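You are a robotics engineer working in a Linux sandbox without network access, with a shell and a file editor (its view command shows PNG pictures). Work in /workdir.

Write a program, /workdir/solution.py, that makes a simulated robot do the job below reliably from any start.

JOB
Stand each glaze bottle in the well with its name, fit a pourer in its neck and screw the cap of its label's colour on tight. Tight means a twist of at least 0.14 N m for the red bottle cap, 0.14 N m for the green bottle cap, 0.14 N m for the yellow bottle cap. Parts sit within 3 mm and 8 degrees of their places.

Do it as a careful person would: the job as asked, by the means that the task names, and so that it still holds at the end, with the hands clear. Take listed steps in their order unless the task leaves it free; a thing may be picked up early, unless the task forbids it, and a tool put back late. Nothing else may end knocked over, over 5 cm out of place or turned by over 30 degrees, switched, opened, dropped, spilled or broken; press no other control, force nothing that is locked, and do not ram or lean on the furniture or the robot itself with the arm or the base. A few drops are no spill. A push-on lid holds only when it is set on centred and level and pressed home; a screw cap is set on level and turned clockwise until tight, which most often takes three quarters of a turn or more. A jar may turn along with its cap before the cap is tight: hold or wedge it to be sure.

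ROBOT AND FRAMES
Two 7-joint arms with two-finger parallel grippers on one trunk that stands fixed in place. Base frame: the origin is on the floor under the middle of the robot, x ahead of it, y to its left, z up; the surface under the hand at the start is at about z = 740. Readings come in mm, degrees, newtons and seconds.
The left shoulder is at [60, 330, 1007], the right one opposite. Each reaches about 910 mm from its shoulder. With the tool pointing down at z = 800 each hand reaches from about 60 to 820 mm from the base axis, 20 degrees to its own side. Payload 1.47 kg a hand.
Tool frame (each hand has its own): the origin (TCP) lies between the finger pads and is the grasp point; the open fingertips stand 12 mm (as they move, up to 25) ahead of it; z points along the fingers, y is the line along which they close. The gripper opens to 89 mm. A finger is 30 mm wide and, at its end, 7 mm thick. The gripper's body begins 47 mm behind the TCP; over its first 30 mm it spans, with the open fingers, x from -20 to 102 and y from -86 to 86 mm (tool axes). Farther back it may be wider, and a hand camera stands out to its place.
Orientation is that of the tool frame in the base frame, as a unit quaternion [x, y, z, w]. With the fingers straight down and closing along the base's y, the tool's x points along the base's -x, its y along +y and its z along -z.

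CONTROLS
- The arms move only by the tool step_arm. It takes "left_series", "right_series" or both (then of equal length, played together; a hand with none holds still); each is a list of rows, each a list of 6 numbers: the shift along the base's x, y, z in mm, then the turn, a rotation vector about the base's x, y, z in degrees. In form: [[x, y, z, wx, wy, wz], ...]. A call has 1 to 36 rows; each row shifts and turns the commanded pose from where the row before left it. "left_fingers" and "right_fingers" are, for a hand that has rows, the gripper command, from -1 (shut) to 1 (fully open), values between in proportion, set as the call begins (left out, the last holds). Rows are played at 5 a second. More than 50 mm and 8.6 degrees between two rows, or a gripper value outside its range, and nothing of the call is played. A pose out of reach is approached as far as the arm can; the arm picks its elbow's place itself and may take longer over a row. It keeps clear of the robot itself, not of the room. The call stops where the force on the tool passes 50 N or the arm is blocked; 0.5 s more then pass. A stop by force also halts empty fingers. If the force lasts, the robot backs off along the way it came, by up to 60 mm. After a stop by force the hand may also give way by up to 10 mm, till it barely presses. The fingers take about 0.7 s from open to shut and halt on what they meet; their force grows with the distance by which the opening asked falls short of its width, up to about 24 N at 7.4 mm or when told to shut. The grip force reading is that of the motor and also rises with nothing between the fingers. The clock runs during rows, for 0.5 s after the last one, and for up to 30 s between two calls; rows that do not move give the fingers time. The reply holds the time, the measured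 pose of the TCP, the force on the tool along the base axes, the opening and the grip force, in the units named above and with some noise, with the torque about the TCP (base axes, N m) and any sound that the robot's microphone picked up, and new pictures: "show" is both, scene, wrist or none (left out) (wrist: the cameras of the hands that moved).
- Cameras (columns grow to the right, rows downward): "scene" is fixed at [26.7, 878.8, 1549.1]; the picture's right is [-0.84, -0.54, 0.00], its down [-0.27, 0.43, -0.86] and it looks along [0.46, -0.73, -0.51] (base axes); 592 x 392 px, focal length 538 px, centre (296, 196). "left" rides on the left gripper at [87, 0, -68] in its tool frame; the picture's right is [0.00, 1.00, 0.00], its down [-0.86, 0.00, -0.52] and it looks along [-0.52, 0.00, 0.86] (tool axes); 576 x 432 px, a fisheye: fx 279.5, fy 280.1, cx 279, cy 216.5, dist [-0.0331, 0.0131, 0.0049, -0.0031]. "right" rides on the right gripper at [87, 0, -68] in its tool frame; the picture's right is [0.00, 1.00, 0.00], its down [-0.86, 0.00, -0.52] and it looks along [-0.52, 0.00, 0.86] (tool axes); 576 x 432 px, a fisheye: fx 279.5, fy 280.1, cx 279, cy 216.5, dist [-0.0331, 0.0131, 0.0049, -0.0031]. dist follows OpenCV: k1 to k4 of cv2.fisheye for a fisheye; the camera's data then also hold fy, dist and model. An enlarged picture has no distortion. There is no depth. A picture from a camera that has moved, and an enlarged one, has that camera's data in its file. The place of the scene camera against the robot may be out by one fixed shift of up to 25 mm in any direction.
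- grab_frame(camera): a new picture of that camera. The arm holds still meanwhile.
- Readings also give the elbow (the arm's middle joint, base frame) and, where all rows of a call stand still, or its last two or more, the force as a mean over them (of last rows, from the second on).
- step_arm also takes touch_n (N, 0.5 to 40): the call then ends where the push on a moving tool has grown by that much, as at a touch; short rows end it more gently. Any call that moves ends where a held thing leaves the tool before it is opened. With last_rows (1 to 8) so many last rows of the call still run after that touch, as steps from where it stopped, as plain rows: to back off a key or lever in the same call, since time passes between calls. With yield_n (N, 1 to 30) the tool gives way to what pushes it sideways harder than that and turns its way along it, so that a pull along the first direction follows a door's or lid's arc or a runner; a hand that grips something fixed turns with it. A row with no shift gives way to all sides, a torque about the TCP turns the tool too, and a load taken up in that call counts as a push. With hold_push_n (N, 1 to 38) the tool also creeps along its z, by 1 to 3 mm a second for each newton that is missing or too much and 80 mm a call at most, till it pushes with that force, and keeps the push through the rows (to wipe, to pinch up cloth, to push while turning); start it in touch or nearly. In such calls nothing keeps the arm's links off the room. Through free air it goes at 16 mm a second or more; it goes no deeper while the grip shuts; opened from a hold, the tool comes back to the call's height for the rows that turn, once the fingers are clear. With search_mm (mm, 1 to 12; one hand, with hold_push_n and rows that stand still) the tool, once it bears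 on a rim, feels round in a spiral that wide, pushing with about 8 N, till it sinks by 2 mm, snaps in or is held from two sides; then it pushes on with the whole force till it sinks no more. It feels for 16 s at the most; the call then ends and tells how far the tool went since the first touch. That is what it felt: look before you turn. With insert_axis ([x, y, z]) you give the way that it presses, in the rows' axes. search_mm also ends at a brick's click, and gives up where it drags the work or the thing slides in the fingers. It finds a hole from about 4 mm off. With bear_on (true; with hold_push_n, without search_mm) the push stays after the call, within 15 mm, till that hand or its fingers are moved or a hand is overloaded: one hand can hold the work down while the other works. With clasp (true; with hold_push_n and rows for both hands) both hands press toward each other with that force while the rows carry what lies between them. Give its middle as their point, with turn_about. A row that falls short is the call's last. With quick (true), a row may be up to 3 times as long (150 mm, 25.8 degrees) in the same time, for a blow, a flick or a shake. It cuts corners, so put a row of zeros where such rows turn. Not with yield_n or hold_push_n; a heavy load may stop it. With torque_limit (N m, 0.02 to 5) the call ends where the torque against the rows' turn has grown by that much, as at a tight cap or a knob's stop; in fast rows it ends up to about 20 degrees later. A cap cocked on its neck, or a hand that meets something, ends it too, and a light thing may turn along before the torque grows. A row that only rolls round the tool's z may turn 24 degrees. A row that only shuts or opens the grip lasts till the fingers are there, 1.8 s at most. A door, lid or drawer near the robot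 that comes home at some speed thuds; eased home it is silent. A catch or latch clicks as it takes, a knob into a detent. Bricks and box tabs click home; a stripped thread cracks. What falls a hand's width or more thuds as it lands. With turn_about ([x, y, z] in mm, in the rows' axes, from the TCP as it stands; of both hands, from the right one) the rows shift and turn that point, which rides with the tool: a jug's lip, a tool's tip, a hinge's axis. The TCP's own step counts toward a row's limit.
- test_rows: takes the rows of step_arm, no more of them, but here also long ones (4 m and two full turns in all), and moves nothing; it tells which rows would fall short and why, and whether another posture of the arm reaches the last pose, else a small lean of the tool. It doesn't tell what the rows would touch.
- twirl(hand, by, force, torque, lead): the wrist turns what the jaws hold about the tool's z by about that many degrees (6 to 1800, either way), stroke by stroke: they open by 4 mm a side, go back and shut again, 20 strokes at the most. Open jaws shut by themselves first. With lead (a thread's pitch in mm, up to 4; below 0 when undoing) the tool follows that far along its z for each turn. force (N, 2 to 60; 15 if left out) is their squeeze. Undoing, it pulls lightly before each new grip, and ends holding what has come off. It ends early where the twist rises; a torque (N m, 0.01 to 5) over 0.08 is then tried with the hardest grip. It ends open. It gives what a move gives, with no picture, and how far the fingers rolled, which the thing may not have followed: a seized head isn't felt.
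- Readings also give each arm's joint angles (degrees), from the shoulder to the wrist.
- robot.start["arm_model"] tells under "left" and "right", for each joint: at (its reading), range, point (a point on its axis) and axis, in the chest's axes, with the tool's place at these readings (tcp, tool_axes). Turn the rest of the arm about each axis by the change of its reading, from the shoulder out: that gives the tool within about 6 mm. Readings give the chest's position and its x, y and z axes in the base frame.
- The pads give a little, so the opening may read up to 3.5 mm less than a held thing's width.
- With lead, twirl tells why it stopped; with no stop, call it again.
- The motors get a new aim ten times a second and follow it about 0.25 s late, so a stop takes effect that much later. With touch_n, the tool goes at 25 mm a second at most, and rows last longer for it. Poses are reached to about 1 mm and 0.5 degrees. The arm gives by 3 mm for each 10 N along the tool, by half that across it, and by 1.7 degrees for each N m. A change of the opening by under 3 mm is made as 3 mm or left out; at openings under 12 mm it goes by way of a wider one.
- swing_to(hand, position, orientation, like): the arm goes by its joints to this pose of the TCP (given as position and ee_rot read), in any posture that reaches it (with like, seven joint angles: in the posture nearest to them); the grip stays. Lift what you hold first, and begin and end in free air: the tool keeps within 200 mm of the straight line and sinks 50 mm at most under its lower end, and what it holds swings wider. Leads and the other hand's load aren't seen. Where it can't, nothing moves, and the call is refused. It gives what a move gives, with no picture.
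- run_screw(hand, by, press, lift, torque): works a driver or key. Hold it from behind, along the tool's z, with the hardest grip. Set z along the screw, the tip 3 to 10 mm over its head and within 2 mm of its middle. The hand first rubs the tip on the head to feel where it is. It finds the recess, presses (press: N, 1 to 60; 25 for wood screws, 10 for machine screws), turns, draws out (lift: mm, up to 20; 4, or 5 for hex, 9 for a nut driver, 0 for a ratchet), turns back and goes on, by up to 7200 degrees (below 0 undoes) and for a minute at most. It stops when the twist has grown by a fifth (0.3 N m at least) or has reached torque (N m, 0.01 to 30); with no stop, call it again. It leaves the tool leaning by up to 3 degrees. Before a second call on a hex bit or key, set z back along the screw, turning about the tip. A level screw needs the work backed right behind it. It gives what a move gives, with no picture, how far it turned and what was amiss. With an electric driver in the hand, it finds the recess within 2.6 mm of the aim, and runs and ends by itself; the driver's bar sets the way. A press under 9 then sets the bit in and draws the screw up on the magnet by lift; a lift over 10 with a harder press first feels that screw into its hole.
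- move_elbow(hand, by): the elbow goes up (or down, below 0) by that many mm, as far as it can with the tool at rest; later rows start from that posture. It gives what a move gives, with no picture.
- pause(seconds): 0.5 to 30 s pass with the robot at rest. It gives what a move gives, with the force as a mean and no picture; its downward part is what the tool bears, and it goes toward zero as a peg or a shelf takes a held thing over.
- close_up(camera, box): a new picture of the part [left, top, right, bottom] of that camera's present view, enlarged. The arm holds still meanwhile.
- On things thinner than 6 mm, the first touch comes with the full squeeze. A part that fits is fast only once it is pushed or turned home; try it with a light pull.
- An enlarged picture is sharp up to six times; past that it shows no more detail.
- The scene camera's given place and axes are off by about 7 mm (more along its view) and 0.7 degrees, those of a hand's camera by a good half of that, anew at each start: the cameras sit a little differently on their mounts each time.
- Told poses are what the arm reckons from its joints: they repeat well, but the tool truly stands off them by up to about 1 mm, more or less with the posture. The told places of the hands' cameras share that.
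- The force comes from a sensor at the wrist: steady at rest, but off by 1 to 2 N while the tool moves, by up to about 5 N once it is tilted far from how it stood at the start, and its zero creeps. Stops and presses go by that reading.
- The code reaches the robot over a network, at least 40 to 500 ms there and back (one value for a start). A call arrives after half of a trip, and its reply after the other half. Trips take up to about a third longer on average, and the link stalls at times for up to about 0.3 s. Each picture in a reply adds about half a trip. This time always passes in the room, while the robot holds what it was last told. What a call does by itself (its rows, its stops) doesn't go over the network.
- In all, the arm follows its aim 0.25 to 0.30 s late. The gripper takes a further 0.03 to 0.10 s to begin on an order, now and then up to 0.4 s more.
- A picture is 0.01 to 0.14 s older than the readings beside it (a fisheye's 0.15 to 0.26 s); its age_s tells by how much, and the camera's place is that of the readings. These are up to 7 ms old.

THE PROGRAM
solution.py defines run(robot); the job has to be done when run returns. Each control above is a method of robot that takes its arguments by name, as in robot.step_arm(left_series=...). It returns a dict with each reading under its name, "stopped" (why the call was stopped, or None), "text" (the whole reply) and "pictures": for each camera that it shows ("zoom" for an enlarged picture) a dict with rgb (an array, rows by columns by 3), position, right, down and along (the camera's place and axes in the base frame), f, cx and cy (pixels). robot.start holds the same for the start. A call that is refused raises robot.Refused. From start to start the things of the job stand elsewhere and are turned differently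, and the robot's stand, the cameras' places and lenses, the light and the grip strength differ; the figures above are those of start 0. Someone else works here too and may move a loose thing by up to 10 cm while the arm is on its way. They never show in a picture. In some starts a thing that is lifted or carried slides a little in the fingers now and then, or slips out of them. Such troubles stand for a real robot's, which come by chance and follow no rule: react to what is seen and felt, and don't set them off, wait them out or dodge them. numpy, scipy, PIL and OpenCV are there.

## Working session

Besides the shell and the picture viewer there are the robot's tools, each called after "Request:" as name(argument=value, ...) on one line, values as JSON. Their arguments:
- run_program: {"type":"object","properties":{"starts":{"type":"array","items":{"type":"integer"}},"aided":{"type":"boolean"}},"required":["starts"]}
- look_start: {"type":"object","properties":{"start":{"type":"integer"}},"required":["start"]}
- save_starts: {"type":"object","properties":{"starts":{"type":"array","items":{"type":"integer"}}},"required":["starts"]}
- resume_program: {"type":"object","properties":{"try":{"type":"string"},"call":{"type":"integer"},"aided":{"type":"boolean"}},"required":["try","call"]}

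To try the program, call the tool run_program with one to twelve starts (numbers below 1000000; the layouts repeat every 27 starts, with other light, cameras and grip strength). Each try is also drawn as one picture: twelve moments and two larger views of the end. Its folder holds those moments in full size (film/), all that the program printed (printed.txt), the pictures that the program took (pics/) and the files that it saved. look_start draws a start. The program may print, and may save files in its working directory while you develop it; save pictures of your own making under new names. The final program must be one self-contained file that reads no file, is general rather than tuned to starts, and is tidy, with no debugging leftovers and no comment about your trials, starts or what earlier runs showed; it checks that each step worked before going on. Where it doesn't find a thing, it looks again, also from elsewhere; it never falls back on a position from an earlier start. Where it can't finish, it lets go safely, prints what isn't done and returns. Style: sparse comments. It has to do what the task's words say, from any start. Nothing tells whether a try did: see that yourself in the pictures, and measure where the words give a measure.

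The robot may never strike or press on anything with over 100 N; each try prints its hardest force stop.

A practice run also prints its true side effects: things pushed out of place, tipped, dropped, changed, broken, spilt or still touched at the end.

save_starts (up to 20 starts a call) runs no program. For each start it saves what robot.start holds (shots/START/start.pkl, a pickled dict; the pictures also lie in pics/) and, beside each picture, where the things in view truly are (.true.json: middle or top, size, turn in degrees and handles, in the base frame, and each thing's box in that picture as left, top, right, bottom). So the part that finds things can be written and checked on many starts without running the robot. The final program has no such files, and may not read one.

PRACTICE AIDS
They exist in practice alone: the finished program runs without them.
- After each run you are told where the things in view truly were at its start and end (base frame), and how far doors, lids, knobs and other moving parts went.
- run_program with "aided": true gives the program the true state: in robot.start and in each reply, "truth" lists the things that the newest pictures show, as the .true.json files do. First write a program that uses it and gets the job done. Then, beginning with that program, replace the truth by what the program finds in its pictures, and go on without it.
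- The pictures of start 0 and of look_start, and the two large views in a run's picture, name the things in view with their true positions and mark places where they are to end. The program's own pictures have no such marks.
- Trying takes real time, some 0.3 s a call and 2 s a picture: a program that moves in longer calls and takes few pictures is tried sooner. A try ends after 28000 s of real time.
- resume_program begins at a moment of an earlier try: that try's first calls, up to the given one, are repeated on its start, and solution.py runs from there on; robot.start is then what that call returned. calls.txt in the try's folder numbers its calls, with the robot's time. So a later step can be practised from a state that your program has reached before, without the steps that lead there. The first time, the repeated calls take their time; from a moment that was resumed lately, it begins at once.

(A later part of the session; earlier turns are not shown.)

Request:
run_program(starts=[324,325,327,330,331,334,336,338,339,341,343,347])

```text
start 324: the program ran to its end; ended at 839 s after 452 calls; force stops 0; side effects: none; picture: runs/033_start324/film.png
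truly, at the start (base frame, mm): cherry glaze bottle middle [606.0, 185.0, 804.0], turned -16.0 degrees; white pourer middle [699.0, -72.0, 752.0], turned -61.0 degrees; apple glaze bottle middle [419.0, -77.0, 804.0], turned 162.0 degrees; white pourer middle [712.0, -210.0, 752.0], turned -163.0 degrees; chilli glaze bottle middle [712.0, -137.0, 804.0], turned -55.0 degrees; white pourer middle [525.0, -324.0, 752.0], turned 59.0 degrees; red bottle cap middle [636.0, -313.0, 757.0], turned -153.0 degrees; green bottle cap middle [785.0, -327.0, 757.0], turned 59.0 degrees; yellow bottle cap middle [624.0, -162.0, 757.0], turned 22.0 degrees; ripe cherry middle [533.0, 388.0, 754.0], turned -115.0 degrees; ripe cherry middle [587.0, 389.0, 754.0], turned 44.0 degrees; brass thumb nut middle [673.0, 352.0, 759.0], turned -90.0 degrees; ripe cherry middle [533.0, 440.0, 754.0], turned 178.0 degrees; coil spring middle [725.0, 352.0, 777.0], turned -90.0 degrees; shallow cherry dish middle [560.0, 440.0, 746.0], turned -90.0 degrees; ripe cherry middle [587.0, 439.0, 754.0], turned -23.0 degrees
truly, at the end (base frame, mm): cherry glaze bottle middle [525.0, 15.0, 816.0], turned -88.0 degrees; white pourer middle [525.0, -65.0, 883.0], turned -49.0 degrees; apple glaze bottle middle [525.0, -65.0, 816.0], turned 91.0 degrees; white pourer middle [525.0, 15.0, 883.0], turned -141.0 degrees; chilli glaze bottle middle [525.0, -145.0, 816.0], turned -89.0 degrees; white pourer middle [525.0, -145.0, 883.0], turned -1.0 degrees; red bottle cap middle [525.0, 15.0, 883.0], turned -106.0 degrees; green bottle cap middle [525.0, -65.0, 883.0], turned 104.0 degrees; yellow bottle cap middle [525.0, -145.0, 883.0], turned -29.0 degrees; ripe cherry middle [533.0, 388.0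, 754.0], turned -115.0 degrees; ripe cherry middle [533.0, 440.0, 754.0], turned 178.0 degrees; ripe cherry middle [587.0, 389.0, 754.0], turned 44.0 degrees; ripe cherry middle [534.0, 493.0, 754.0], turned 111.0 degrees; shallow cherry dish middle [560.0, 440.0, 746.0], turned -90.0 degrees; ripe cherry middle [587.0, 439.0, 754.0], turned -23.0 degrees; ripe cherry middle [586.0, 490.0, 754.0], turned -90.0 degrees

start 325: the program ran to its end; ended at 936 s after 407 calls; force stops 0; side effects: none; picture: runs/033_start325/film.png
truly, at the start (base frame, mm): cherry glaze bottle middle [400.0, 39.0, 804.0], turned -38.0 degrees; white pourer middle [469.0, -361.0, 752.0], turned 20.0 degrees; apple glaze bottle middle [664.0, 18.0, 804.0], turned 105.0 degrees; white pourer middle [698.0, -164.0, 752.0], turned -43.0 degrees; chilli glaze bottle middle [561.0, 83.0, 804.0], turned 103.0 degrees; white pourer middle [618.0, -351.0, 752.0], turned -141.0 degrees; red bottle cap middle [685.0, -385.0, 757.0], turned 109.0 degrees; green bottle cap middle [543.0, -491.0, 757.0], turned -155.0 degrees; yellow bottle cap middle [612.0, -407.0, 757.0], turned -27.0 degrees; ripe cherry middle [533.0, 288.0, 754.0], turned -115.0 degrees; ripe cherry middle [587.0, 290.0, 754.0], turned 44.0 degrees
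truly, at the end (base frame, mm): cherry glaze bottle middle [525.0, -85.0, 816.0], turned -91.0 degrees; white pourer middle [525.0, -244.0, 883.0], turned 36.0 degrees; apple glaze bottle middle [525.0, -165.0, 816.0], turned 2.0 degrees; white pourer middle [525.0, -166.0, 883.0], turned -42.0 degrees; chilli glaze bottle middle [525.0, -245.0, 816.0], turned 89.0 degrees; white pourer middle [525.0, -85.0, 883.0], turned -63.0 degrees; red bottle cap middle [525.0, -85.0, 883.0], turned -131.0 degrees; green bottle cap middle [525.0, -165.0, 883.0], turned -77.0 degrees; yellow bottle cap middle [525.0, -245.0, 883.0], turned 15.0 degrees; ripe cherry middle [533.0, 288.0, 754.0], turned -115.0 degrees; ripe cherry middle [533.0, 341.0, 754.0], turned 178.0 degrees; ripe cherry middle [534.0, 393.0, 754.0], turned 111.0 degrees; shallow cherry dish middle [560.0, 340.0, 746.0], turned -90.0 degrees; ripe cherry middle [587.0, 290.0, 754.0], turned 44.0 degrees; ripe cherry middle [587.0, 339.0, 754.0], turned -23.0 degrees; ripe cherry middle [586.0, 390.0, 754.0], turned -90.0 degrees

start 327: the program ran to its end; ended at 957 s after 423 calls; force stops 0; side effects: none; picture: runs/033_start327/film.png
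truly, at the start (base frame, mm): cherry glaze bottle middle [358.0, 9.0, 804.0], turned -39.0 degrees; white pourer middle [401.0, -107.0, 752.0], turned 88.0 degrees; apple glaze bottle middle [688.0, 41.0, 804.0], turned -49.0 degrees; white pourer middle [646.0, -268.0, 752.0], turned -54.0 degrees; chilli glaze bottle middle [550.0, 114.0, 804.0], turned 50.0 degrees; white pourer middle [617.0, -341.0, 752.0], turned 113.0 degrees; red bottle cap middle [715.0, -114.0, 757.0], turned -174.0 degrees; green bottle cap middle [692.0, -423.0, 757.0], turned -54.0 degrees; yellow bottle cap middle [647.0, -149.0, 757.0], turned -144.0 degrees; ripe cherry middle [533.0, 338.0, 754.0], turned -115.0 degrees; ripe cherry middle [587.0, 340.0, 754.0], turned 44.0 degrees; brass thumb nut middle [673.0, 302.0, 759.0], turned -90.0 degrees; ripe cherry middle [533.0, 391.0, 754.0], turned 178.0 degrees; ripe cherry middle [587.0, 389.0, 754.0], turned -23.0 degrees; shallow cherry dish middle [560.0, 390.0, 746.0], turned -90.0 degrees; coil spring middle [725.0, 302.0, 777.0], turned -90.0 degrees
truly, at the end (base frame, mm): cherry glaze bottle middle [525.0, -35.0, 816.0], turned -89.0 degrees; white pourer middle [526.0, -114.0, 883.0], turned 89.0 degrees; apple glaze bottle middle [525.0, -114.0, 816.0], turned -90.0 degrees; white pourer middle [525.0, -196.0, 883.0], turned -31.0 degrees; chilli glaze bottle middle [525.0, -195.0, 816.0], turned 1.0 degrees; white pourer middle [525.0, -35.0, 883.0], turned 158.0 degrees; red bottle cap middle [525.0, -35.0, 883.0], turned -113.0 degrees; green bottle cap middle [525.0, -114.0, 883.0], turned -69.0 degrees; yellow bottle cap middle [525.0, -195.0, 883.0], turned -128.0 degrees; ripe cherry middle [533.0, 338.0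, 754.0], turned -115.0 degrees; ripe cherry middle [533.0, 391.0, 754.0], turned 178.0 degrees; ripe cherry middle [534.0, 443.0, 754.0], turned 111.0 degrees; ripe cherry middle [587.0, 340.0, 754.0], turned 44.0 degrees; shallow cherry dish middle [560.0, 390.0, 746.0], turned -90.0 degrees; ripe cherry middle [587.0, 389.0, 754.0], turned -23.0 degrees; ripe cherry middle [585.0, 440.0, 754.0], turned -90.0 degrees

start 330: the program ran to its end; ended at 863 s after 420 calls; force stops 0; side effects: none; picture: runs/033_start330/film.png
truly, at the start (base frame, mm): cherry glaze bottle middle [631.0, 251.0, 804.0], turned 119.0 degrees; white pourer middle [707.0, -281.0, 752.0], turned 99.0 degrees; apple glaze bottle middle [690.0, 163.0, 804.0], turned -65.0 degrees; white pourer middle [482.0, -89.0, 752.0], turned -115.0 degrees; chilli glaze bottle middle [505.0, 97.0, 804.0], turned -66.0 degrees; white pourer middle [656.0, -392.0, 752.0], turned -145.0 degrees; red bottle cap middle [751.0, -185.0, 757.0], turned 142.0 degrees; green bottle cap middle [713.0, -106.0, 757.0], turned 175.0 degrees; yellow bottle cap middle [681.0, -41.0, 757.0], turned 87.0 degrees; ripe cherry middle [583.0, 388.0, 754.0], turned -115.0 degrees; ripe cherry middle [583.0, 441.0, 754.0], turned 178.0 degrees; ripe cherry middle [637.0, 390.0, 754.0], turned 44.0 degrees
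truly, at the end (base frame, mm): cherry glaze bottle middle [575.0, 15.0, 816.0], turned 1.0 degrees; white pourer middle [574.0, -64.0, 883.0], turned 115.0 degrees; apple glaze bottle middle [575.0, -64.0, 816.0], turned -179.0 degrees; white pourer middle [576.0, -145.0, 883.0], turned 126.0 degrees; chilli glaze bottle middle [575.0, -145.0, 816.0], turned -89.0 degrees; white pourer middle [574.0, 16.0, 883.0], turned -83.0 degrees; red bottle cap middle [575.0, 15.0, 883.0], turned -45.0 degrees; green bottle cap middle [575.0, -64.0, 883.0], turned -64.0 degrees; yellow bottle cap middle [575.0, -145.0, 883.0], turned -32.0 degrees; ripe cherry middle [583.0, 388.0, 754.0], turned -115.0 degrees; ripe cherry middle [583.0, 441.0, 754.0], turned 178.0 degrees; ripe cherry middle [637.0, 390.0, 754.0], turned 44.0 degrees; ripe cherry middle [584.0, 493.0, 754.0], turned 111.0 degrees; shallow cherry dish middle [610.0, 440.0, 746.0], turned -90.0 degrees

start 331: the program ran to its end; ended at 881 s after 447 calls; force stops 0; side effects: none; picture: runs/033_start331/film.png
truly, at the start (base frame, mm): cherry glaze bottle middle [575.0, 153.0, 804.0], turned 5.0 degrees; white pourer middle [718.0, -156.0, 752.0], turned 107.0 degrees; apple glaze bottle middle [690.0, 78.0, 804.0], turned 141.0 degrees; white pourer middle [455.0, -169.0, 752.0], turned -142.0 degrees; chilli glaze bottle middle [786.0, 30.0, 804.0], turned 164.0 degrees; white pourer middle [784.0, -247.0, 752.0], turned -152.0 degrees; red bottle cap middle [660.0, -277.0, 757.0], turned -179.0 degrees; green bottle cap middle [572.0, -342.0, 757.0], turned -108.0 degrees; yellow bottle cap middle [703.0, -83.0, 757.0], turned -40.0 degrees; ripe cherry middle [583.0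, 388.0, 754.0], turned -115.0 degrees; ripe cherry middle [637.0, 389.0, 754.0], turned 44.0 degrees; ripe cherry middle [583.0, 440.0, 754.0], turned 178.0 degrees
truly, at the end (base frame, mm): cherry glaze bottle middle [575.0, 15.0, 816.0], turned 2.0 degrees; white pourer middle [575.0, 15.0, 883.0], turned 117.0 degrees; apple glaze bottle middle [576.0, -65.0, 816.0], turned 1.0 degrees; white pourer middle [574.0, -145.0, 883.0], turned -171.0 degrees; chilli glaze bottle middle [575.0, -145.0, 816.0], turned -179.0 degrees; white pourer middle [575.0, -65.0, 883.0], turned -135.0 degrees; red bottle cap middle [575.0, 15.0, 883.0], turned -124.0 degrees; green bottle cap middle [576.0, -65.0, 883.0], turned 30.0 degrees; yellow bottle cap middle [575.0, -145.0, 883.0], turned -68.0 degrees; ripe cherry middle [583.0, 388.0, 754.0], turned -115.0 degrees; ripe cherry middle [583.0, 440.0, 754.0], turned 178.0 degrees; ripe cherry middle [637.0, 389.0, 754.0], turned 44.0 degrees; ripe cherry middle [584.0, 493.0, 754.0], turned 111.0 degrees; shallow cherry dish middle [610.0, 440.0, 746.0], turned -90.0 degrees
apple: the green bottle left the fingers

start 334: the program ran to its end; ended at 991 s after 409 calls; force stops 0; side effects: none; picture: runs/033_start334/film.png
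truly, at the start (base frame, mm): cherry glaze bottle middle [582.0, 192.0, 804.0], turned -154.0 degrees; white pourer middle [473.0, -125.0, 752.0], turned 71.0 degrees; apple glaze bottle middle [478.0, 166.0, 804.0], turned -23.0 degrees; white pourer middle [673.0, -20.0, 752.0], turned 27.0 degrees; chilli glaze bottle middle [718.0, 41.0, 804.0], turned -101.0 degrees; white pourer middle [699.0, -240.0, 752.0], turned -139.0 degrees; red bottle cap middle [725.0, -297.0, 757.0], turned -147.0 degrees; green bottle cap middle [743.0, -427.0, 757.0], turned -38.0 degrees; yellow bottle cap middle [810.0, -391.0, 757.0], turned 98.0 degrees
truly, at the end (base frame, mm): cherry glaze bottle middle [575.0, 16.0, 816.0], turned 89.0 degrees; white pourer middle [574.0, -145.0, 883.0], turned 27.0 degrees; apple glaze bottle middle [575.0, -65.0, 816.0], turned -89.0 degrees; white pourer middle [575.0, -65.0, 883.0], turned 27.0 degrees; chilli glaze bottle middle [575.0, -145.0, 816.0], turned -89.0 degrees; white pourer middle [575.0, 16.0, 883.0], turned -109.0 degrees; red bottle cap middle [575.0, 16.0, 883.0], turned 2.0 degrees; green bottle cap middle [575.0, -65.0, 883.0], turned -52.0 degrees; yellow bottle cap middle [575.0, -145.0, 883.0], turned -40.0 degrees; ripe cherry middle [583.0, 388.0, 754.0], turned -115.0 degrees; ripe cherry middle [583.0, 441.0, 754.0], turned 178.0 degrees; ripe cherry middle [637.0, 390.0, 754.0], turned 44.0 degrees; ripe cherry middle [584.0, 493.0, 754.0], turned 111.0 degrees; shallow cherry dish middle [610.0, 440.0, 746.0], turned -90.0 degrees; ripe cherry middle [637.0, 439.0, 754.0], turned -23.0 degrees

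start 336: the program ran to its end; ended at 787 s after 426 calls; force stops 0; side effects: none; picture: runs/033_start336/film.png
truly, at the start (base frame, mm): cherry glaze bottle middle [610.0, 183.0, 804.0], turned 62.0 degrees; white pourer middle [715.0, 54.0, 752.0], turned -145.0 degrees; apple glaze bottle middle [690.0, -28.0, 804.0], turned 119.0 degrees; white pourer middle [789.0, -134.0, 752.0], turned 173.0 degrees; chilli glaze bottle middle [731.0, -108.0, 804.0], turned 166.0 degrees; white pourer middle [688.0, -397.0, 752.0], turned -146.0 degrees; red bottle cap middle [667.0, -172.0, 757.0], turned 163.0 degrees; green bottle cap middle [813.0, -319.0, 757.0], turned -170.0 degrees; yellow bottle cap middle [631.0, -267.0, 757.0], turned -161.0 degrees; ripe cherry middle [583.0, 388.0, 754.0], turned -115.0 degrees; ripe cherry middle [637.0, 389.0, 754.0], turned 44.0 degrees; ripe cherry middle [583.0, 440.0, 754.0], turned 178.0 degrees; brass thumb nut middle [723.0, 352.0, 759.0], turned -90.0 degrees; shallow cherry dish middle [610.0, 440.0, 746.0], turned -90.0 degrees; ripe cherry middle [637.0, 439.0, 754.0], turned -23.0 degrees
truly, at the end (base frame, mm): cherry glaze bottle middle [575.0, 15.0, 816.0], turned -1.0 degrees; white pourer middle [576.0, -65.0, 883.0], turned -141.0 degrees; apple glaze bottle middle [575.0, -65.0, 816.0], turned 91.0 degrees; chilli glaze bottle middle [575.0, -145.0, 816.0], turned -179.0 degrees; white pourer middle [575.0, 15.0, 883.0], turned -116.0 degrees; red bottle cap middle [575.0, 15.0, 883.0], turned -153.0 degrees; green bottle cap middle [575.0, -65.0, 883.0], turned -140.0 degrees; yellow bottle cap middle [575.0, -145.0, 883.0], turned 132.0 degrees; ripe cherry middle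 [583.0, 388.0, 754.0], turned -115.0 degrees; ripe cherry middle [583.0, 440.0, 754.0], turned 178.0 degrees; ripe cherry middle [637.0, 389.0, 754.0], turned 44.0 degrees; ripe cherry middle [584.0, 493.0, 754.0], turned 111.0 degrees; shallow cherry dish middle [610.0, 440.0, 746.0], turned -90.0 degrees; ripe cherry middle [637.0, 439.0, 754.0], turned -23.0 degrees
chilli: the yellow cap is not where it was

start 338: the program ran to its end; ended at 980 s after 436 calls; force stops 0; side effects: none; picture: runs/033_start338/film.png
truly, at the start (base frame, mm): cherry glaze bottle middle [663.0, 109.0, 804.0], turned 56.0 degrees; white pourer middle [717.0, 31.0, 752.0], turned 132.0 degrees; apple glaze bottle middle [640.0, -117.0, 804.0], turned -49.0 degrees; white pourer middle [441.0, -163.0, 752.0], turned -135.0 degrees; chilli glaze bottle middle [478.0, 181.0, 804.0], turned -138.0 degrees; white pourer middle [568.0, -419.0, 752.0], turned 99.0 degrees; red bottle cap middle [407.0, -366.0, 757.0], turned -66.0 degrees; green bottle cap middle [348.0, -160.0, 757.0], turned 23.0 degrees; yellow bottle cap middle [651.0, -196.0, 757.0], turned -29.0 degrees; ripe cherry middle [533.0, 338.0, 754.0], turned -115.0 degrees; ripe cherry middle [587.0, 340.0, 754.0], turned 44.0 degrees; brass thumb nut middle [673.0, 302.0, 759.0], turned -90.0 degrees; ripe cherry middle [533.0, 391.0, 754.0], turned 178.0 degrees; coil spring middle [725.0, 302.0, 777.0], turned -90.0 degrees; ripe cherry middle [587.0, 389.0, 754.0], turned -23.0 degrees; bottling leaflet middle [841.0, -237.0, 873.0], turned -91.0 degrees
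truly, at the end (base frame, mm): cherry glaze bottle middle [525.0, -35.0, 816.0], turned 0.0 degrees; white pourer middle [525.0, -115.0, 883.0], turned 118.0 degrees; apple glaze bottle middle [526.0, -114.0, 816.0], turned 1.0 degrees; white pourer middle [525.0, -195.0, 883.0], turned 105.0 degrees; chilli glaze bottle middle [525.0, -195.0, 816.0], turned -180.0 degrees; white pourer middle [525.0, -35.0, 883.0], turned 59.0 degrees; red bottle cap middle [525.0, -35.0, 883.0], turned -155.0 degrees; green bottle cap middle [526.0, -114.0, 883.0], turned -97.0 degrees; yellow bottle cap middle [525.0, -195.0, 883.0], turned -146.0 degrees; ripe cherry middle [533.0, 338.0, 754.0], turned -115.0 degrees; ripe cherry middle [533.0, 391.0, 754.0], turned 178.0 degrees; ripe cherry middle [534.0, 443.0, 754.0], turned 111.0 degrees; ripe cherry middle [587.0, 340.0, 754.0], turned 44.0 degrees; shallow cherry dish middle [560.0, 390.0, 746.0], turned -90.0 degrees; ripe cherry middle [587.0, 389.0, 754.0], turned -23.0 degrees; ripe cherry middle [585.0, 440.0, 754.0], turned -90.0 degrees
chilli: the yellow cap is not where it was

start 339: the program ran to its end; ended at 1136 s after 501 calls; force stops 0; side effects: none; picture: runs/033_start339/film.png
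truly, at the start (base frame, mm): cherry glaze bottle middle [757.0, -78.0, 804.0], turned -31.0 degrees; white pourer middle [662.0, 51.0, 752.0], turned 96.0 degrees; apple glaze bottle middle [498.0, 33.0, 804.0], turned 12.0 degrees; white pourer middle [518.0, -254.0, 752.0], turned -155.0 degrees; chilli glaze bottle middle [549.0, 114.0, 804.0], turned 39.0 degrees; white pourer middle [538.0, -115.0, 752.0], turned -60.0 degrees; red bottle cap middle [691.0, -314.0, 757.0], turned -110.0 degrees; green bottle cap middle [796.0, -303.0, 757.0], turned 116.0 degrees; yellow bottle cap middle [538.0, -309.0, 757.0], turned 75.0 degrees
truly, at the end (base frame, mm): cherry glaze bottle middle [625.0, -35.0, 816.0], turned 2.0 degrees; white pourer middle [626.0, -115.0, 883.0], turned 62.0 degrees; apple glaze bottle middle [625.0, -115.0, 816.0], turned 90.0 degrees; white pourer middle [624.0, -194.0, 883.0], turned -124.0 degrees; chilli glaze bottle middle [625.0, -194.0, 816.0], turned 1.0 degrees; white pourer middle [625.0, -35.0, 883.0], turned 169.0 degrees; red bottle cap middle [625.0, -35.0, 883.0], turned -180.0 degrees; green bottle cap middle [625.0, -115.0, 883.0], turned 11.0 degrees; yellow bottle cap middle [625.0, -194.0, 883.0], turned 121.0 degrees; ripe cherry middle [633.0, 338.0, 754.0], turned -115.0 degrees; ripe cherry middle [633.0, 391.0, 754.0], turned 178.0 degrees; ripe cherry middle [634.0, 443.0, 754.0], turned 111.0 degrees
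chilli: the white pourer has turned in the fingers
cherry: the white pourer has turned in the fingers

start 341: the program ran to its end; ended at 912 s after 432 calls; force stops 0; side effects: none; picture: runs/033_start341/film.png
truly, at the start (base frame, mm): cherry glaze bottle middle [669.0, 187.0, 804.0], turned -11.0 degrees; white pourer middle [594.0, -68.0, 752.0], turned -7.0 degrees; apple glaze bottle middle [667.0, -11.0, 804.0], turned -58.0 degrees; white pourer middle [625.0, -279.0, 752.0], turned 96.0 degrees; chilli glaze bottle middle [392.0, 167.0, 804.0], turned 75.0 degrees; white pourer middle [639.0, -431.0, 752.0], turned -101.0 degrees; red bottle cap middle [634.0, -191.0, 757.0], turned -13.0 degrees; green bottle cap middle [519.0, -340.0, 757.0], turned -164.0 degrees; yellow bottle cap middle [694.0, -211.0, 757.0], turned -116.0 degrees; ripe cherry middle [533.0, 388.0, 754.0], turned -115.0 degrees
truly, at the end (base frame, mm): cherry glaze bottle middle [525.0, 15.0, 816.0], turned -88.0 degrees; apple glaze bottle middle [525.0, -65.0, 816.0], turned -90.0 degrees; white pourer middle [525.0, -65.0, 883.0], turned 127.0 degrees; chilli glaze bottle middle [525.0, -144.0, 816.0], turned 0.0 degrees; white pourer middle [525.0, 15.0, 883.0], turned -53.0 degrees; red bottle cap middle [525.0, 15.0, 883.0], turned 153.0 degrees; green bottle cap middle [525.0, -65.0, 883.0], turned -149.0 degrees; yellow bottle cap middle [525.0, -144.0, 883.0], turned -100.0 degrees; ripe cherry middle [533.0, 388.0, 754.0], turned -115.0 degrees; ripe cherry middle [533.0, 441.0, 754.0], turned 178.0 degrees; ripe cherry middle [587.0, 390.0, 754.0], turned 44.0 degrees; ripe cherry middle [534.0, 493.0, 754.0], turned 111.0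 degrees; shallow cherry dish middle [560.0, 440.0, 746.0], turned -90.0 degrees; ripe cherry middle [587.0, 439.0, 754.0], turned -23.0 degrees; ripe cherry middle [585.0, 490.0, 754.0], turned -90.0 degrees

start 343: the program ran to its end; ended at 1353 s after 793 calls; force stops 0; side effects: none; picture: runs/033_start343/film.png
truly, at the start (base frame, mm): cherry glaze bottle middle [799.0, -34.0, 804.0], turned -89.0 degrees; white pourer middle [526.0, -174.0, 752.0], turned -132.0 degrees; apple glaze bottle middle [601.0, 157.0, 804.0], turned 138.0 degrees; white pourer middle [494.0, -407.0, 752.0], turned -137.0 degrees; chilli glaze bottle middle [669.0, 45.0, 804.0], turned -91.0 degrees; white pourer middle [870.0, -498.0, 752.0], turned -86.0 degrees; red bottle cap middle [729.0, -117.0, 757.0], turned -36.0 degrees; green bottle cap middle [762.0, -234.0, 757.0], turned 98.0 degrees; yellow bottle cap middle [762.0, -472.0, 757.0], turned 94.0 degrees; ripe cherry middle [633.0, 288.0, 754.0], turned -115.0 degrees; ripe cherry middle [633.0, 341.0, 754.0], turned 178.0 degrees; ripe cherry middle [687.0, 290.0, 754.0], turned 44.0 degrees; shallow cherry dish middle [660.0, 340.0, 746.0], turned -90.0 degrees; ripe cherry middle [634.0, 393.0, 754.0], turned 111.0 degrees; ripe cherry middle [687.0, 339.0, 754.0], turned -23.0 degrees; ripe cherry middle [686.0, 390.0, 754.0], turned -90.0 degrees
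truly, at the end (base frame, mm): cherry glaze bottle middle [625.0, -84.0, 816.0], turned -91.0 degrees; white pourer middle [626.0, -245.0, 883.0], turned 109.0 degrees; apple glaze bottle middle [625.0, -165.0, 816.0], turned 1.0 degrees; white pourer middle [624.0, -165.0, 883.0], turned -105.0 degrees; chilli glaze bottle middle [626.0, -245.0, 816.0], turned -90.0 degrees; white pourer middle [625.0, -84.0, 883.0], turned -119.0 degrees; red bottle cap middle [625.0, -84.0, 883.0], turned -56.0 degrees; green bottle cap middle [625.0, -165.0, 883.0], turned -126.0 degrees; yellow bottle cap middle [628.0, -252.0, 891.0], turned -75.0 degrees; ripe cherry middle [633.0, 288.0, 754.0], turned -115.0 degrees; ripe cherry middle [633.0, 341.0, 754.0], turned 178.0 degrees; ripe cherry middle [634.0, 393.0, 754.0], turned 111.0 degrees
chilli: the yellow cap does not sit right
cherry: the red cap is not where it was
chilli: the yellow cap is not where it was
chilli: no yellow cap is in sight
chilli: no yellow cap is in sight
chilli: no yellow cap is in sight
chilli: no yellow cap is in sight
chilli: no yellow cap is in sight
chilli: no yellow cap is in sight
Not done for the chilli bottle: screw its cap on.

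start 347: the program ran to its end; ended at 908 s after 444 calls; force stops 0; side effects: none; picture: runs/033_start347/film.png
truly, at the start (base frame, mm): cherry glaze bottle middle [706.0, -158.0, 804.0], turned -25.0 degrees; white pourer middle [629.0, -396.0, 752.0], turned -158.0 degrees; apple glaze bottle middle [778.0, -291.0, 804.0], turned -49.0 degrees; white pourer middle [684.0, -52.0, 752.0], turned -40.0 degrees; chilli glaze bottle middle [616.0, 25.0, 804.0], turned 43.0 degrees; white pourer middle [653.0, -271.0, 752.0], turned -9.0 degrees; red bottle cap middle [543.0, -452.0, 757.0], turned -61.0 degrees; green bottle cap middle [557.0, -529.0, 757.0], turned 78.0 degrees; yellow bottle cap middle [843.0, -575.0, 757.0], turned -126.0 degrees; ripe cherry middle [583.0, 238.0, 754.0], turned -115.0 degrees; ripe cherry middle [637.0, 240.0, 754.0], turned 44.0 degrees; brass thumb nut middle [723.0, 202.0, 759.0], turned -90.0 degrees; ripe cherry middle [583.0, 291.0, 754.0], turned 178.0 degrees; shallow cherry dish middle [610.0, 290.0, 746.0], turned -90.0 degrees; ripe cherry middle [637.0, 289.0, 754.0], turned -23.0 degrees; coil spring middle [775.0, 202.0, 777.0], turned -90.0 degrees
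truly, at the end (base frame, mm): cherry glaze bottle middle [575.0, -135.0, 816.0], turned 1.0 degrees; white pourer middle [576.0, -215.0, 883.0], turned -127.0 degrees; apple glaze bottle middle [575.0, -215.0, 816.0], turned -178.0 degrees; white pourer middle [576.0, -135.0, 883.0], turned -40.0 degrees; chilli glaze bottle middle [575.0, -294.0, 816.0], turned 0.0 degrees; white pourer middle [575.0, -294.0, 883.0], turned -8.0 degrees; red bottle cap middle [575.0, -135.0, 883.0], turned -30.0 degrees; green bottle cap middle [575.0, -215.0, 883.0], turned 153.0 degrees; yellow bottle cap middle [575.0, -294.0, 883.0], turned 174.0 degrees; ripe cherry middle [583.0, 291.0, 754.0], turned 178.0 degrees; ripe cherry middle [584.0, 343.0, 754.0], turned 111.0 degrees; ripe cherry middle [583.0, 238.0, 754.0], turned -115.0 degrees; shallow cherry dish middle [610.0, 290.0, 746.0], turned -90.0 degrees; ripe cherry middle [637.0, 289.0, 754.0], turned -23.0 degrees; ripe cherry middle [636.0, 340.0, 754.0], turned -90.0 degrees; ripe cherry middle [637.0, 240.0, 754.0], turned 44.0 degrees
apple: the green bottle left the fingers
cherry: the red cap is not where it was
```

```bash
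cd /workdir && cat tmp/mock.txt | tail -50 && ls && wc -l src/*.py && cat tq.sh tr.sh
```

```text
17 0  31 0 36 [('way', 63, 1)] False
3 -3 white pourer lean 67 head 109 [ 653. -279.] rel [ 128. -164.] 37 1 45 [('way', 218, 2)] False
5 -3 green bottle lean 90 head -97 [494.   9.] rel [-81. 125.] 27 2 55 [] False
6 -3 green cap lean 90 head -20 [ 698. -114.] rel [123. -49.] 30 2 54 [] False
8 -3 white pourer lean 117 head 162 [ 683. -227.] rel [107. -61.] 31 2 59 [('way', 85, 3)] False
9 -3 white pourer lean 67 head -134 [ 530. -388.] rel [ -47. -274.] 32 2 43 [] False
11 -3 white pourer lean 67 head -13 [ 769. -562.] rel [ 244. -347.] 714 0 6 ['cherry: no hand can take the white pourer to its place'] True
15 -3 white pourer lean 180 head -90 [ 536. -121.] rel [-88.  -7.] 37 3 51 [] False
16 -3 red bottle lean 90 head -72 [730. 238.] rel [154. 304.] 33 2 55 [] False
17 -3 white pourer lean 180 head 115 [598. -78.] rel [ 73. -13.] 47 3 81 [('way', 73, 2)] False
18 -3 white pourer lean 180 head 177 [ 516. -412.] rel [  -9. -348.] 59 3 59 [] False
21 -3 white pourer lean 117 head -36 [ 775. -108.] rel [150.   7.] 34 3 64 [] False
23 -3 green cap lean 90 head -16 [ 546. -570.] rel [ -29. -355.] 27 2 56 [] False
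24 -3 yellow bottle lean 90 head -7 [683.  89.] rel [108. 154.] 29 2 54 [] False
4 5 green cap [ 923. -382.] rel [ 348. -317.] 461 0 31 ['apple: no hand can take the green cap to its place'] True
17 5 white pourer [ 592. -391.] rel [  67. -327.] 25 0 35 [('way', 63, 1)] False
0 -4 green cap lean 90 head 56 [ 768. -311.] rel [ 243. -246.] 57 2 60 [] False
2 -4 red cap lean 90 head 132 [ 643. -325.] rel [  68. -160.] 40 2 54 [] False
3 -4 white pourer lean 67 head 113 [ 651. -367.] rel [ 126. -252.] 46 1 45 [('way', 160, 2)] False
5 -4 white pourer lean 180 head 175 [ 719. -116.] rel [144.  -0.] 48 3 60 [] False
6 -4 green cap lean 90 head 146 [ 750. -134.] rel [175. -69.] 45 2 54 [] False
8 -4 white pourer lean 117 head -110 [ 577. -404.] rel [   1. -238.] 34 2 69 [('way', 219, 2)] False
9 -4 white pourer lean 90 head 20 [ 698. -460.] rel [ 122. -346.] 18 1 30 ['cherry: no hand can take the white pourer to its place'] True
10 -4 white pourer lean 90 head -104 [645. -13.] rel [70. 52.] 20 0 53 ['cherry: no hand can take the white pourer to its place'] True
11 -4 white pourer lean 67 head -161 [ 609. -211.] rel [84.  4.] 32 2 43 [] False
14 -4 yellow cap lean 90 head 34 [ 634. -215.] rel [ 109. -101.] 54 2 53 [] False
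15 -4 white pourer lean 180 head -52 [ 462. -273.] rel [-162. -159.] 73 3 64 [] False
17 -4 white pourer lean 180 head 120 [662. -71.] rel [137.  -7.] 86 3 47 [('way', 73, 2)] False
20 -4 white pourer lean 180 head 179 [ 559. -445.] rel [ -16. -380.] 70 3 78 [] False
21 -4 white pourer lean 67 head 33 [ 529. -169.] rel [-96. -54.] 61 2 41 [] False
22 -4 green bottle lean 90 head -10 [ 757. -377.] rel [  81. -212.] 42 2 57 [] False
26 -4 red bottle lean 90 head -88 [694. -13.] rel [119.  51.] 47 1 62 [('way', 80, 2)] False
108 runs, seconds [ 29. 714.]
__pycache__
base.py
brief.py
build.sh
dev.py
exp.sh
lib.py
mock.py
moved.py
pics
runs
shots
show.py
slides.py
slips.py
solution.py
src
start0
stats.py
sub.py
t1.py
t10.py
t11.py
t12.py
t13.py
t14.py
t15.py
t16.py
t17.py
t18.py
t19.py
t2.py
t20.py
t21.py
t22.py
t23.py
t24.py
t25.py
t26.py
t27.py
t28.py
t29.py
t3.py
t30.py
t31.py
t32.py
t33.py
t34.py
t35.py
t36.py
t37.py
t38.py
t39.py
t4.py
t40.py
t5.py
t6.py
t7.py
t8.py
t9.py
tmp
tools.py
tq.sh
tr.sh
  238 src/10_geometry.py
   80 src/20_view.py
  176 src/30_fit.py
  232 src/40_parts.py
  347 src/50_hand.py
  195 src/60_scout.py
  276 src/70_handler.py
  116 src/90_main.py
 1660 total
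#!/bin/sh
# tq.sh run from to
awk -v a=$2 -v b=$3 '$1+0>=a{p=1} $1+0>=b{p=0} p' /workdir/runs/$1/trace.txt | grep -v -E "close_up|pause|# way 0" | sed 's/ M \[[^]]*\]//; s/step_arm/st/; s/{} //; s/ F \[[^]]*\]//; s/hardest.*//; s/the force on the tool changed by as much as was asked.*/TOUCH/' | tr -s ' ' | cut -c1-140
#!/bin/sh
# tr.sh run pattern before after
grep -v close_up /workdir/runs/$1/trace.txt | grep -B$3 -A$4 -m${5:-1} -E "$2" | sed 's/ q \[[^]]*\]//; s/ M \[[^]]*\]//; s/step_arm/st/; s/{} //; s/the force on the tool changed by as much as was asked.*/TOUCH/' | tr -s ' ' | cut -c1-200
```

```bash
cd /workdir && cat src/70_handler.py src/90_main.py
```

```text
# ---------------------------------------------------------------- taking and placing

@dataclass
class Grasp:
    cost: float
    hand: Hand
    hold: np.ndarray
    opening: float
    delivery: tuple = None


def run_up(kind, tools):
    """The way from a seat to where the held part waits; a small part waits aside, not to hide the neck."""
    aside = 0 if kind is BOTTLE else 70 - 25 * tools[..., 2, :1]
    return (kind.entry + 40) * UP - aside * np.cross(UP, tools[..., :3, 1])


def hover(kind, home, gap=27.0):
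    return shifted(home, (kind.entry + gap) * UP)


class Handler:
    """Takes parts and puts them in their places."""

    def __init__(self, hands, room, scout):
        self.hands, self.room, self.scout = hands, room, scout
        self.tried = []

    @staticmethod
    def costs(hand, part, tools, spare, without=(), back=None):
        """How awkward each tool pose at the part is, with the way back from it; infinite if it cannot be had."""
        solids = hand.obstacles([part, *without])
        back = -part.kind.run_in * tools[:, :3, 2] if back is None else back
        costs = 0.5 * np.array([180 - lean(tool) for tool in tools])
        corner = (15, (part.width + spare) / 2 + 4, fingertip(part.width))
        least = np.where(tools[:, 2, 3] - np.abs(tools[:, 2, :3]) @ corner > TABLE + 1, np.inf, 0.0)
        for share in (0.0, 1.0, 0.5, 0.25):
            left = np.flatnonzero(least > 0)
            if len(left):
                goals = tools[left].copy()
                goals[:, :3, 3] += share * back[left]
                joints, margins = hand.margins(goals, part.width + spare, solids)
                least[left] = np.minimum(least[left], margins)
                straight_wrist = np.maximum(35 - joints[:, 5], 0)   # it makes the elbow swing out
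                costs[left] += np.abs(joints[:, 4:]) @ (0.02, 0, 0.01) + 0.15 * straight_wrist
        return np.where(least > 0, costs + 3 * np.maximum(10 - least, 0), np.inf)

    def grasps(self, part, holds, without=()):
        """The ways to take the part, the easiest first; what was tried before counts as harder."""
        tools, grasps = part.frame @ holds, []
        repeats = sum(np.linalg.norm((tools - tool) * (60, 60, 60, 1), axis=(1, 2)) < 40 for tool in self.tried)
        for hand, (spare, extra) in itertools.product(self.hands, ((22, 0), (10, 12))):
            if hand.rack is not None:
                costs = self.costs(hand, part, tools, spare, without) + extra + 15 * repeats
                grasps += [Grasp(cost, hand, hold, part.width + spare)
                           for cost, hold in zip(costs, holds) if np.isfinite(cost)]
        return sorted(grasps, key=lambda grasp: grasp.cost)

    def placings(self, hand, part, held, seat, without):
        """The turns of the seat that the hand can serve, with their costs."""
        seats = seat @ np.array(part.spins())
        seats = seats[from_above(seats @ np.linalg.inv(held))]
        tools = seats @ np.linalg.inv(held)
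        costs = np.maximum(self.costs(hand, part, tools, 14, without),
                           self.costs(hand, part, tools, 14, without, run_up(part.kind, tools)))
        return [(costs[k], seats[k]) for k in np.argsort(costs) if np.isfinite(costs[k])]

    def delivery(self, hand, start, part, held, placings):
        """The first of the placings to which there is a way, and that way; None if there is none."""
        for _, seat in placings[:3]:
            home = seat @ np.linalg.inv(held)
            stops = hand.route(start, shifted(home, run_up(part.kind, home)), hover(part.kind, home), part, held)
            if stops:
                return seat, stops
        return None

    def choose_grasp(self, part, grasps, seat, without=()):
        """The easiest of the grasps in which the part can also be put on the seat, or None."""
        def total(option):
            return option[0].cost + option[1][0][0]

        placings, options = {}, []
        for grasp in grasps:
            if len(options) >= 12 and grasp.cost > min(map(total, options)) / 2:
                break
            key = (grasp.hand.name, *grasp.hold[2].round(2))
            if key not in placings:
                placings[key] = self.placings(grasp.hand, part, np.linalg.inv(grasp.hold), seat, without)
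            if placings[key]:
                options.append((grasp, placings[key]))
        for grasp, ends in sorted(options, key=total)[:12]:
            grasp.delivery = self.delivery(grasp.hand, part.frame @ grasp.hold, part, np.linalg.inv(grasp.hold), ends)
            if grasp.delivery:
                note("grasp", part, part.frame[:2, 3], grasp.hand.name, round(grasp.cost), round(ends[0][0]), "tilt", round(180 - lean(grasp.hold)), "open", grasp.opening)
                return grasp
        return None

    def free_spots(self, part):
        """Places around the rack, in easy reach and with room for the part, the nearest first."""
        points = place(self.room.rack, mesh((-220, -260), (1, 241), 20.0, -RACK_HEIGHT).reshape(-1, 3))
        cramped = [Solid(pose(hand.linkage.shoulder), 0, 0, 320, -400, 0) for hand in self.hands]
        room = distance(self.room.solids([part])[1:] + cramped, points + 10 * UP)
        spots = []
        for point in points[np.argsort(length(points - part.middle) - 8 * np.minimum(room, 150))]:
            if len(spots) < 4 and all(length(point - spot) > 120 for spot in spots):
                spots.append(point)
        return spots

    def close_in(self, part, grasp):
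        """Brings the open fingers around the part, looking at it on the way."""
        def aim(share):
            return part.frame @ grasp.hold @ pose(-share * part.kind.run_in * UP)

        hand, views = grasp.hand, []
        self.tried.append(aim(0))
        hand.other.park()
        hand.travel(aim(1))
        try:
            hand.grip(grasp.opening)
            for share in (1.0, 0.55, 0.0):
                if views:
                    hand.go(aim(share), touch_n=6)
                views.append(hand.look_at(part))
                self.scout.locate(part, views)
            hand.align(aim(0))
        except Setback:
            hand.move(aim(1))
            if part.seated:
                self.scout.inspect(hand, part, hand.look_at(part))
            else:
                self.room.lose(part)
            raise

    def take(self, part, grasp):
        hand = grasp.hand
        self.close_in(part, grasp)
        hand.grip(0)
        if abs(hand.width - part.width) > 3.5:
            self.let_go(hand, part)
            self.room.lose(part)
            raise Setback(f"the fingers missed the {part}")
        # The fingers centre and square the part; what is off in their own plane stays.
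        error = change(np.eye(4), np.linalg.inv(hand.tool) @ part.frame @ grasp.hold)
        hand.part, hand.held = part, nudge(error * (1, 0, 1, 0, 1, 0)) @ np.linalg.inv(grasp.hold)
        hand.firm_width = hand.width

    def carry(self, hand, seat, planned, without=()):
        """Takes the held part over the seat; returns the turn in which it is to sit there."""
        part = hand.part
        placings = self.placings(hand, part, hand.held, seat, without)
        delivery = self.delivery(hand, hand.tool, part, hand.held, placings) or planned
        if not delivery:
            raise Setback(f"there is no free way for the {part}")
        end, stops = delivery
        hand.go(stops[0])
        slide = max(self.scout.measure_slide(hand), 0)
        for stop in stops[1:]:
            stop = shifted(stop, slide * UP)
            if length(change(hand.tool, stop)) > 3:
                hand.go(stop)
        self.scout.measure_slide(hand)
        return np.linalg.inv(seat) @ end

    def lower(self, hand, seat):
        """Lowers the held part onto its seat, and feels for the way in if it bears on the rim."""
        def short(by=4.5):
            return part.frame[2, 3] > seat[2, 3] + by

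        part = hand.part
        home = seat @ np.linalg.inv(hand.held)
        above = hover(part.kind, home, 5)
        hand.go(hover(part.kind, home), touch_n=10)
        if not hand.move(above, touch_n=8):
            hand.align(above, hand.held[:3, 3])
            hand.move(shifted(hand.tool, (home[2, 3] - 8 - hand.tool[2, 3]) * UP), step=2.5, touch_n=10)
        note("lower", part, change(seat, part.frame)[:3])
        if short():
            self.scout.measure_slide(hand)
        if short() and not short(part.kind.entry + 18):
            hand.rows(np.zeros((2, 6)), hold_push_n=12, search_mm=3, insert_axis=[0, 0, -1])
            self.scout.measure_slide(hand)
            note("searched", part, change(seat, part.frame)[:3])
        if short():
            hand.move(hover(part.kind, home, 55))
            raise Setback(f"the {part} does not go in")

    def let_go(self, hand, part):
        """Opens the fingers and draws them back; returns a close view of the part."""
        hand.part = None
        hand.grip(max(hand.width, part.width) + 14)
        view = hand.look_at(part)
        hand.go(hand.tool @ pose(-part.kind.run_in * UP))
        return view

    def put(self, grasp, seat, measure_seat, without):
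        hand, part = grasp.hand, grasp.hand.part
        spin = self.carry(hand, seat, grasp.delivery, without)
        seat = measure_seat(hand) @ spin
        try:
            self.lower(hand, seat)
        except Setback:
            if hand.part:
                raise
            self.room.parts.append(part)   # it may have dropped into its place
        part.frame = seat
        self.scout.inspect(hand, part, self.let_go(hand, part))
        if length(part.middle - seat[:3, 3] - part.kind.height / 2 * UP) > 3 or lean(part.frame) > 6:
            raise Setback(f"the {part} does not sit right")
        part.seated = True

    def lay(self, hand, spot, planned=None):
        """Lowers the held part till it bears, at the spot or else where it is, and lets go."""
        part = hand.part
        if spot is not None:
            spin = self.carry(hand, spot, planned)
            hand.go(shifted(spot @ spin @ np.linalg.inv(hand.held), 20 * UP), touch_n=10)
        for level, step in ((TABLE + 25, 5), (TABLE - 15, 2)):
            if hand.move(shifted(hand.tool, (level - part.lowest) * UP), step=step, touch_n=5):
                break
        self.room.lose(part)
        self.let_go(hand, part)

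    def spots(self, part):
        """Poses just over free spots of the table: upright, or else lying with room to be stood up next."""
        def poses(tilt, places):
            return [shifted(resting(kind, part.colour, *where, tilt).frame, 4 * UP) for where in places]

        kind, points = part.kind, self.free_spots(part)
        yield from poses(0, [(point, 0) for point in points])
        places = list(itertools.product(points, range(0, 360, 30)))
        tools = np.array([pose(point + 30 * UP, pointing(heading + about, tilt))
                          for about, tilt in ((0, -40), (180, 50)) for point, heading in places])
        costs = [self.costs(hand, part, tools, 22) for hand in self.hands]
        costs = np.reshape(costs, (-1, len(places))).min(0)
        for tilt in kind.leans:
            if tilt < min(lean(part.frame) + 10, 180):
                yield from poses(tilt, [places[k] for k in np.argsort(costs)[:16] if costs[k] < np.inf])

    def set_down(self, hand):
        """Puts the held part on the table: on a free spot if there is no room right below it."""
        part = hand.part
        crowded = distance(self.room.solids([part])[1:], (*part.middle[:2], TABLE + 10)) < part.kind.width + 10
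        for spot in itertools.chain(self.spots(part) if crowded else (), [None]):
            with suppress(Setback):
                self.lay(hand, spot)
            if not hand.part:
                break

    def shift(self, part):
        """Takes the part to a free spot and stands it up as far as it can; tells whether a hand could."""
        grasps = self.grasps(part, part.waist_holds() if part.fallen else part.holds())
        for spot in self.spots(part):
            grasp = self.choose_grasp(part, grasps, spot)
            if grasp:
                note("RELAY", spot[:2, 3], round(lean(part.frame)), round(lean(spot)))
                self.take(part, grasp)
                self.lay(grasp.hand, spot, grasp.delivery)
                return True
        return False

    def bring(self, kind, colour, seat, measure_seat, without=()):
        """Takes such a part to the seat; if no one grasp serves, first shifts it or what is in the way."""
        for _ in range(6):
            parts = sorted(self.scout.find(kind, colour), key=lambda part: length(part.middle - seat[:3, 3]))
            for part in parts:
                grasp = not part.fallen and self.choose_grasp(part, self.grasps(part, part.holds()), seat, without)
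                if grasp:
                    self.take(part, grasp)
                    self.put(grasp, seat, measure_seat, without)
                    return part
            strays = [part for part in self.room.parts if not part.seated and part.lowest > TABLE + 8]
            if not any(map(self.shift, strays + parts + self.room.neighbours(parts[0], 110))):
                break
        raise Setback(f"no hand can take the {parts[0]} to its place")


# ---------------------------------------------------------------- the job

POURER_SEAT, CAP_REST, CAP_SEAT = 119.0, 122.5, 113.5   # heights of their feet over the bottle's
TWIST = 0.25   # N m, well over what counts as tight
SURVEYS, SETBACKS = 3, 8


class Job:
    def __init__(self, robot):
        self.room = Room()
        left, right = self.hands = [Hand(robot, name, self.room) for name in ("left", "right")]
        left.other, right.other = right, left
        self.scout = Scout(self.hands, self.room)
        self.handler = Handler(self.hands, self.room, self.scout)
        self.steps = {"stand it in its well": self.stand_bottle, "fit its pourer": self.fit_pourer,
                      "screw its cap on": self.screw_cap}
        self.tight, self.jammed = set(), set()

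    def seated(self, kind, colour):
        return next((part for part in self.room.known(kind, colour) if part.seated), None)

    def to_do(self, colour):
        done = [bool(self.seated(kind, colour)) for kind in (BOTTLE, POURER)] + [colour in self.tight, False]
        return list(self.steps)[done.index(False):]

    def well(self, rack, colour):
        return levelled(rack, rack[2, 3] - WELL_DEPTH) @ pose((0, self.room.wells[colour], 0))

    def stand_bottle(self, colour):
        def measure_seat(hand):
            view = hand.look(seat[:3, 3] + WELL_DEPTH * UP, 130)
            rack, share = fit([view], rack_outline, lambda state: hand.rack @ nudge(state),
                              (1, 1, 0.1, 0.01, 0.01, 0.3), (2.5, 1.5), self.room.solids())
            note("rack", round(share, 2), change(self.well(hand.rack, colour), self.well(rack, colour)))
            return self.well(rack if share > 0.5 else hand.rack, colour)

        seat = self.well(self.room.rack, colour)
        self.handler.bring(BOTTLE, colour, seat, measure_seat)

    def fit_pourer(self, colour):
        def measure_seat(hand):
            return shifted(self.scout.sight(hand, bottle, bottle.top), POURER_SEAT * UP)

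        bottle = self.seated(BOTTLE, colour)
        bottle.frame = levelled(bottle.frame, self.room.rack[2, 3] - WELL_DEPTH)
        pourer = self.handler.bring(POURER, None, shifted(bottle.frame, POURER_SEAT * UP), measure_seat, [bottle])
        pourer.colour = colour

    def screw_cap(self, colour):
        def measure_seat(hand):
            return levelled(self.scout.sight(hand, pourer, pourer.middle), floor + CAP_REST)

        stack = bottle, pourer = self.seated(BOTTLE, colour), self.seated(POURER, colour)
        cap, floor = self.seated(CAP, colour), bottle.frame[2, 3]
        if not cap:
            cap = self.handler.bring(CAP, colour, shifted(bottle.frame, CAP_REST * UP), measure_seat, stack)
        cap.frame = levelled(cap.frame, cap.frame[2, 3])
        grasps = self.handler.grasps(cap, cap.holds([0]), stack)
        if not grasps:
            raise Setback(f"no hand can turn the {cap}")
        hand = grasps[0].hand
        self.handler.close_in(cap, grasps[0])
        if colour in self.jammed:
            self.jammed.remove(colour)
            hand.twirl(-1200, 1.5 * TWIST)
            hand.move(shifted(hand.tool, -15 * UP), step=2.5, touch_n=3)
        stalled = "torque" in hand.twirl(1200, TWIST)
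        cap.frame = levelled(cap.frame, floor + CAP_SEAT)
        self.scout.inspect(hand, cap, self.handler.let_go(hand, cap))
        if not stalled:
            raise Setback(f"the {cap} is not tight yet")
        if cap.frame[2, 3] > floor + CAP_SEAT + 3.5:
            self.jammed.add(colour)
            raise Setback(f"the {cap} has jammed")
        self.tight.add(colour)

    def survey(self):
        for _ in range(SURVEYS):
            try:
                self.scout.survey()
                return True
            except Setback as setback:
                print(setback)
        return False

    def work(self):
        setbacks = dict.fromkeys(COLOURS[::-1], 0)
        while waiting := [colour for colour, count in setbacks.items() if self.to_do(colour) and count < SETBACKS]:
            colour = min(waiting, key=lambda colour: (-len(self.to_do(colour)), setbacks[colour]))
            try:
                note("STEP", self.to_do(colour)[0], colour)
                self.steps[self.to_do(colour)[0]](colour)
            except Setback as setback:
                print(f"{FLAVOUR[colour]}: {setback}")
                note("SETBACK", setback)
                setbacks[colour] += 1
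                for hand in self.hands:
                    if hand.part:
                        self.handler.set_down(hand)

    def finish(self):
        for hand in self.hands:
            with suppress(Setback):
                hand.park()
        for colour in COLOURS:
            if self.to_do(colour):
                print(f"Not done for the {FLAVOUR[colour]} bottle: {', '.join(self.to_do(colour))}.")


def run(robot):
    job = Job(robot)
    if job.survey():
        job.work()
    job.finish()
```

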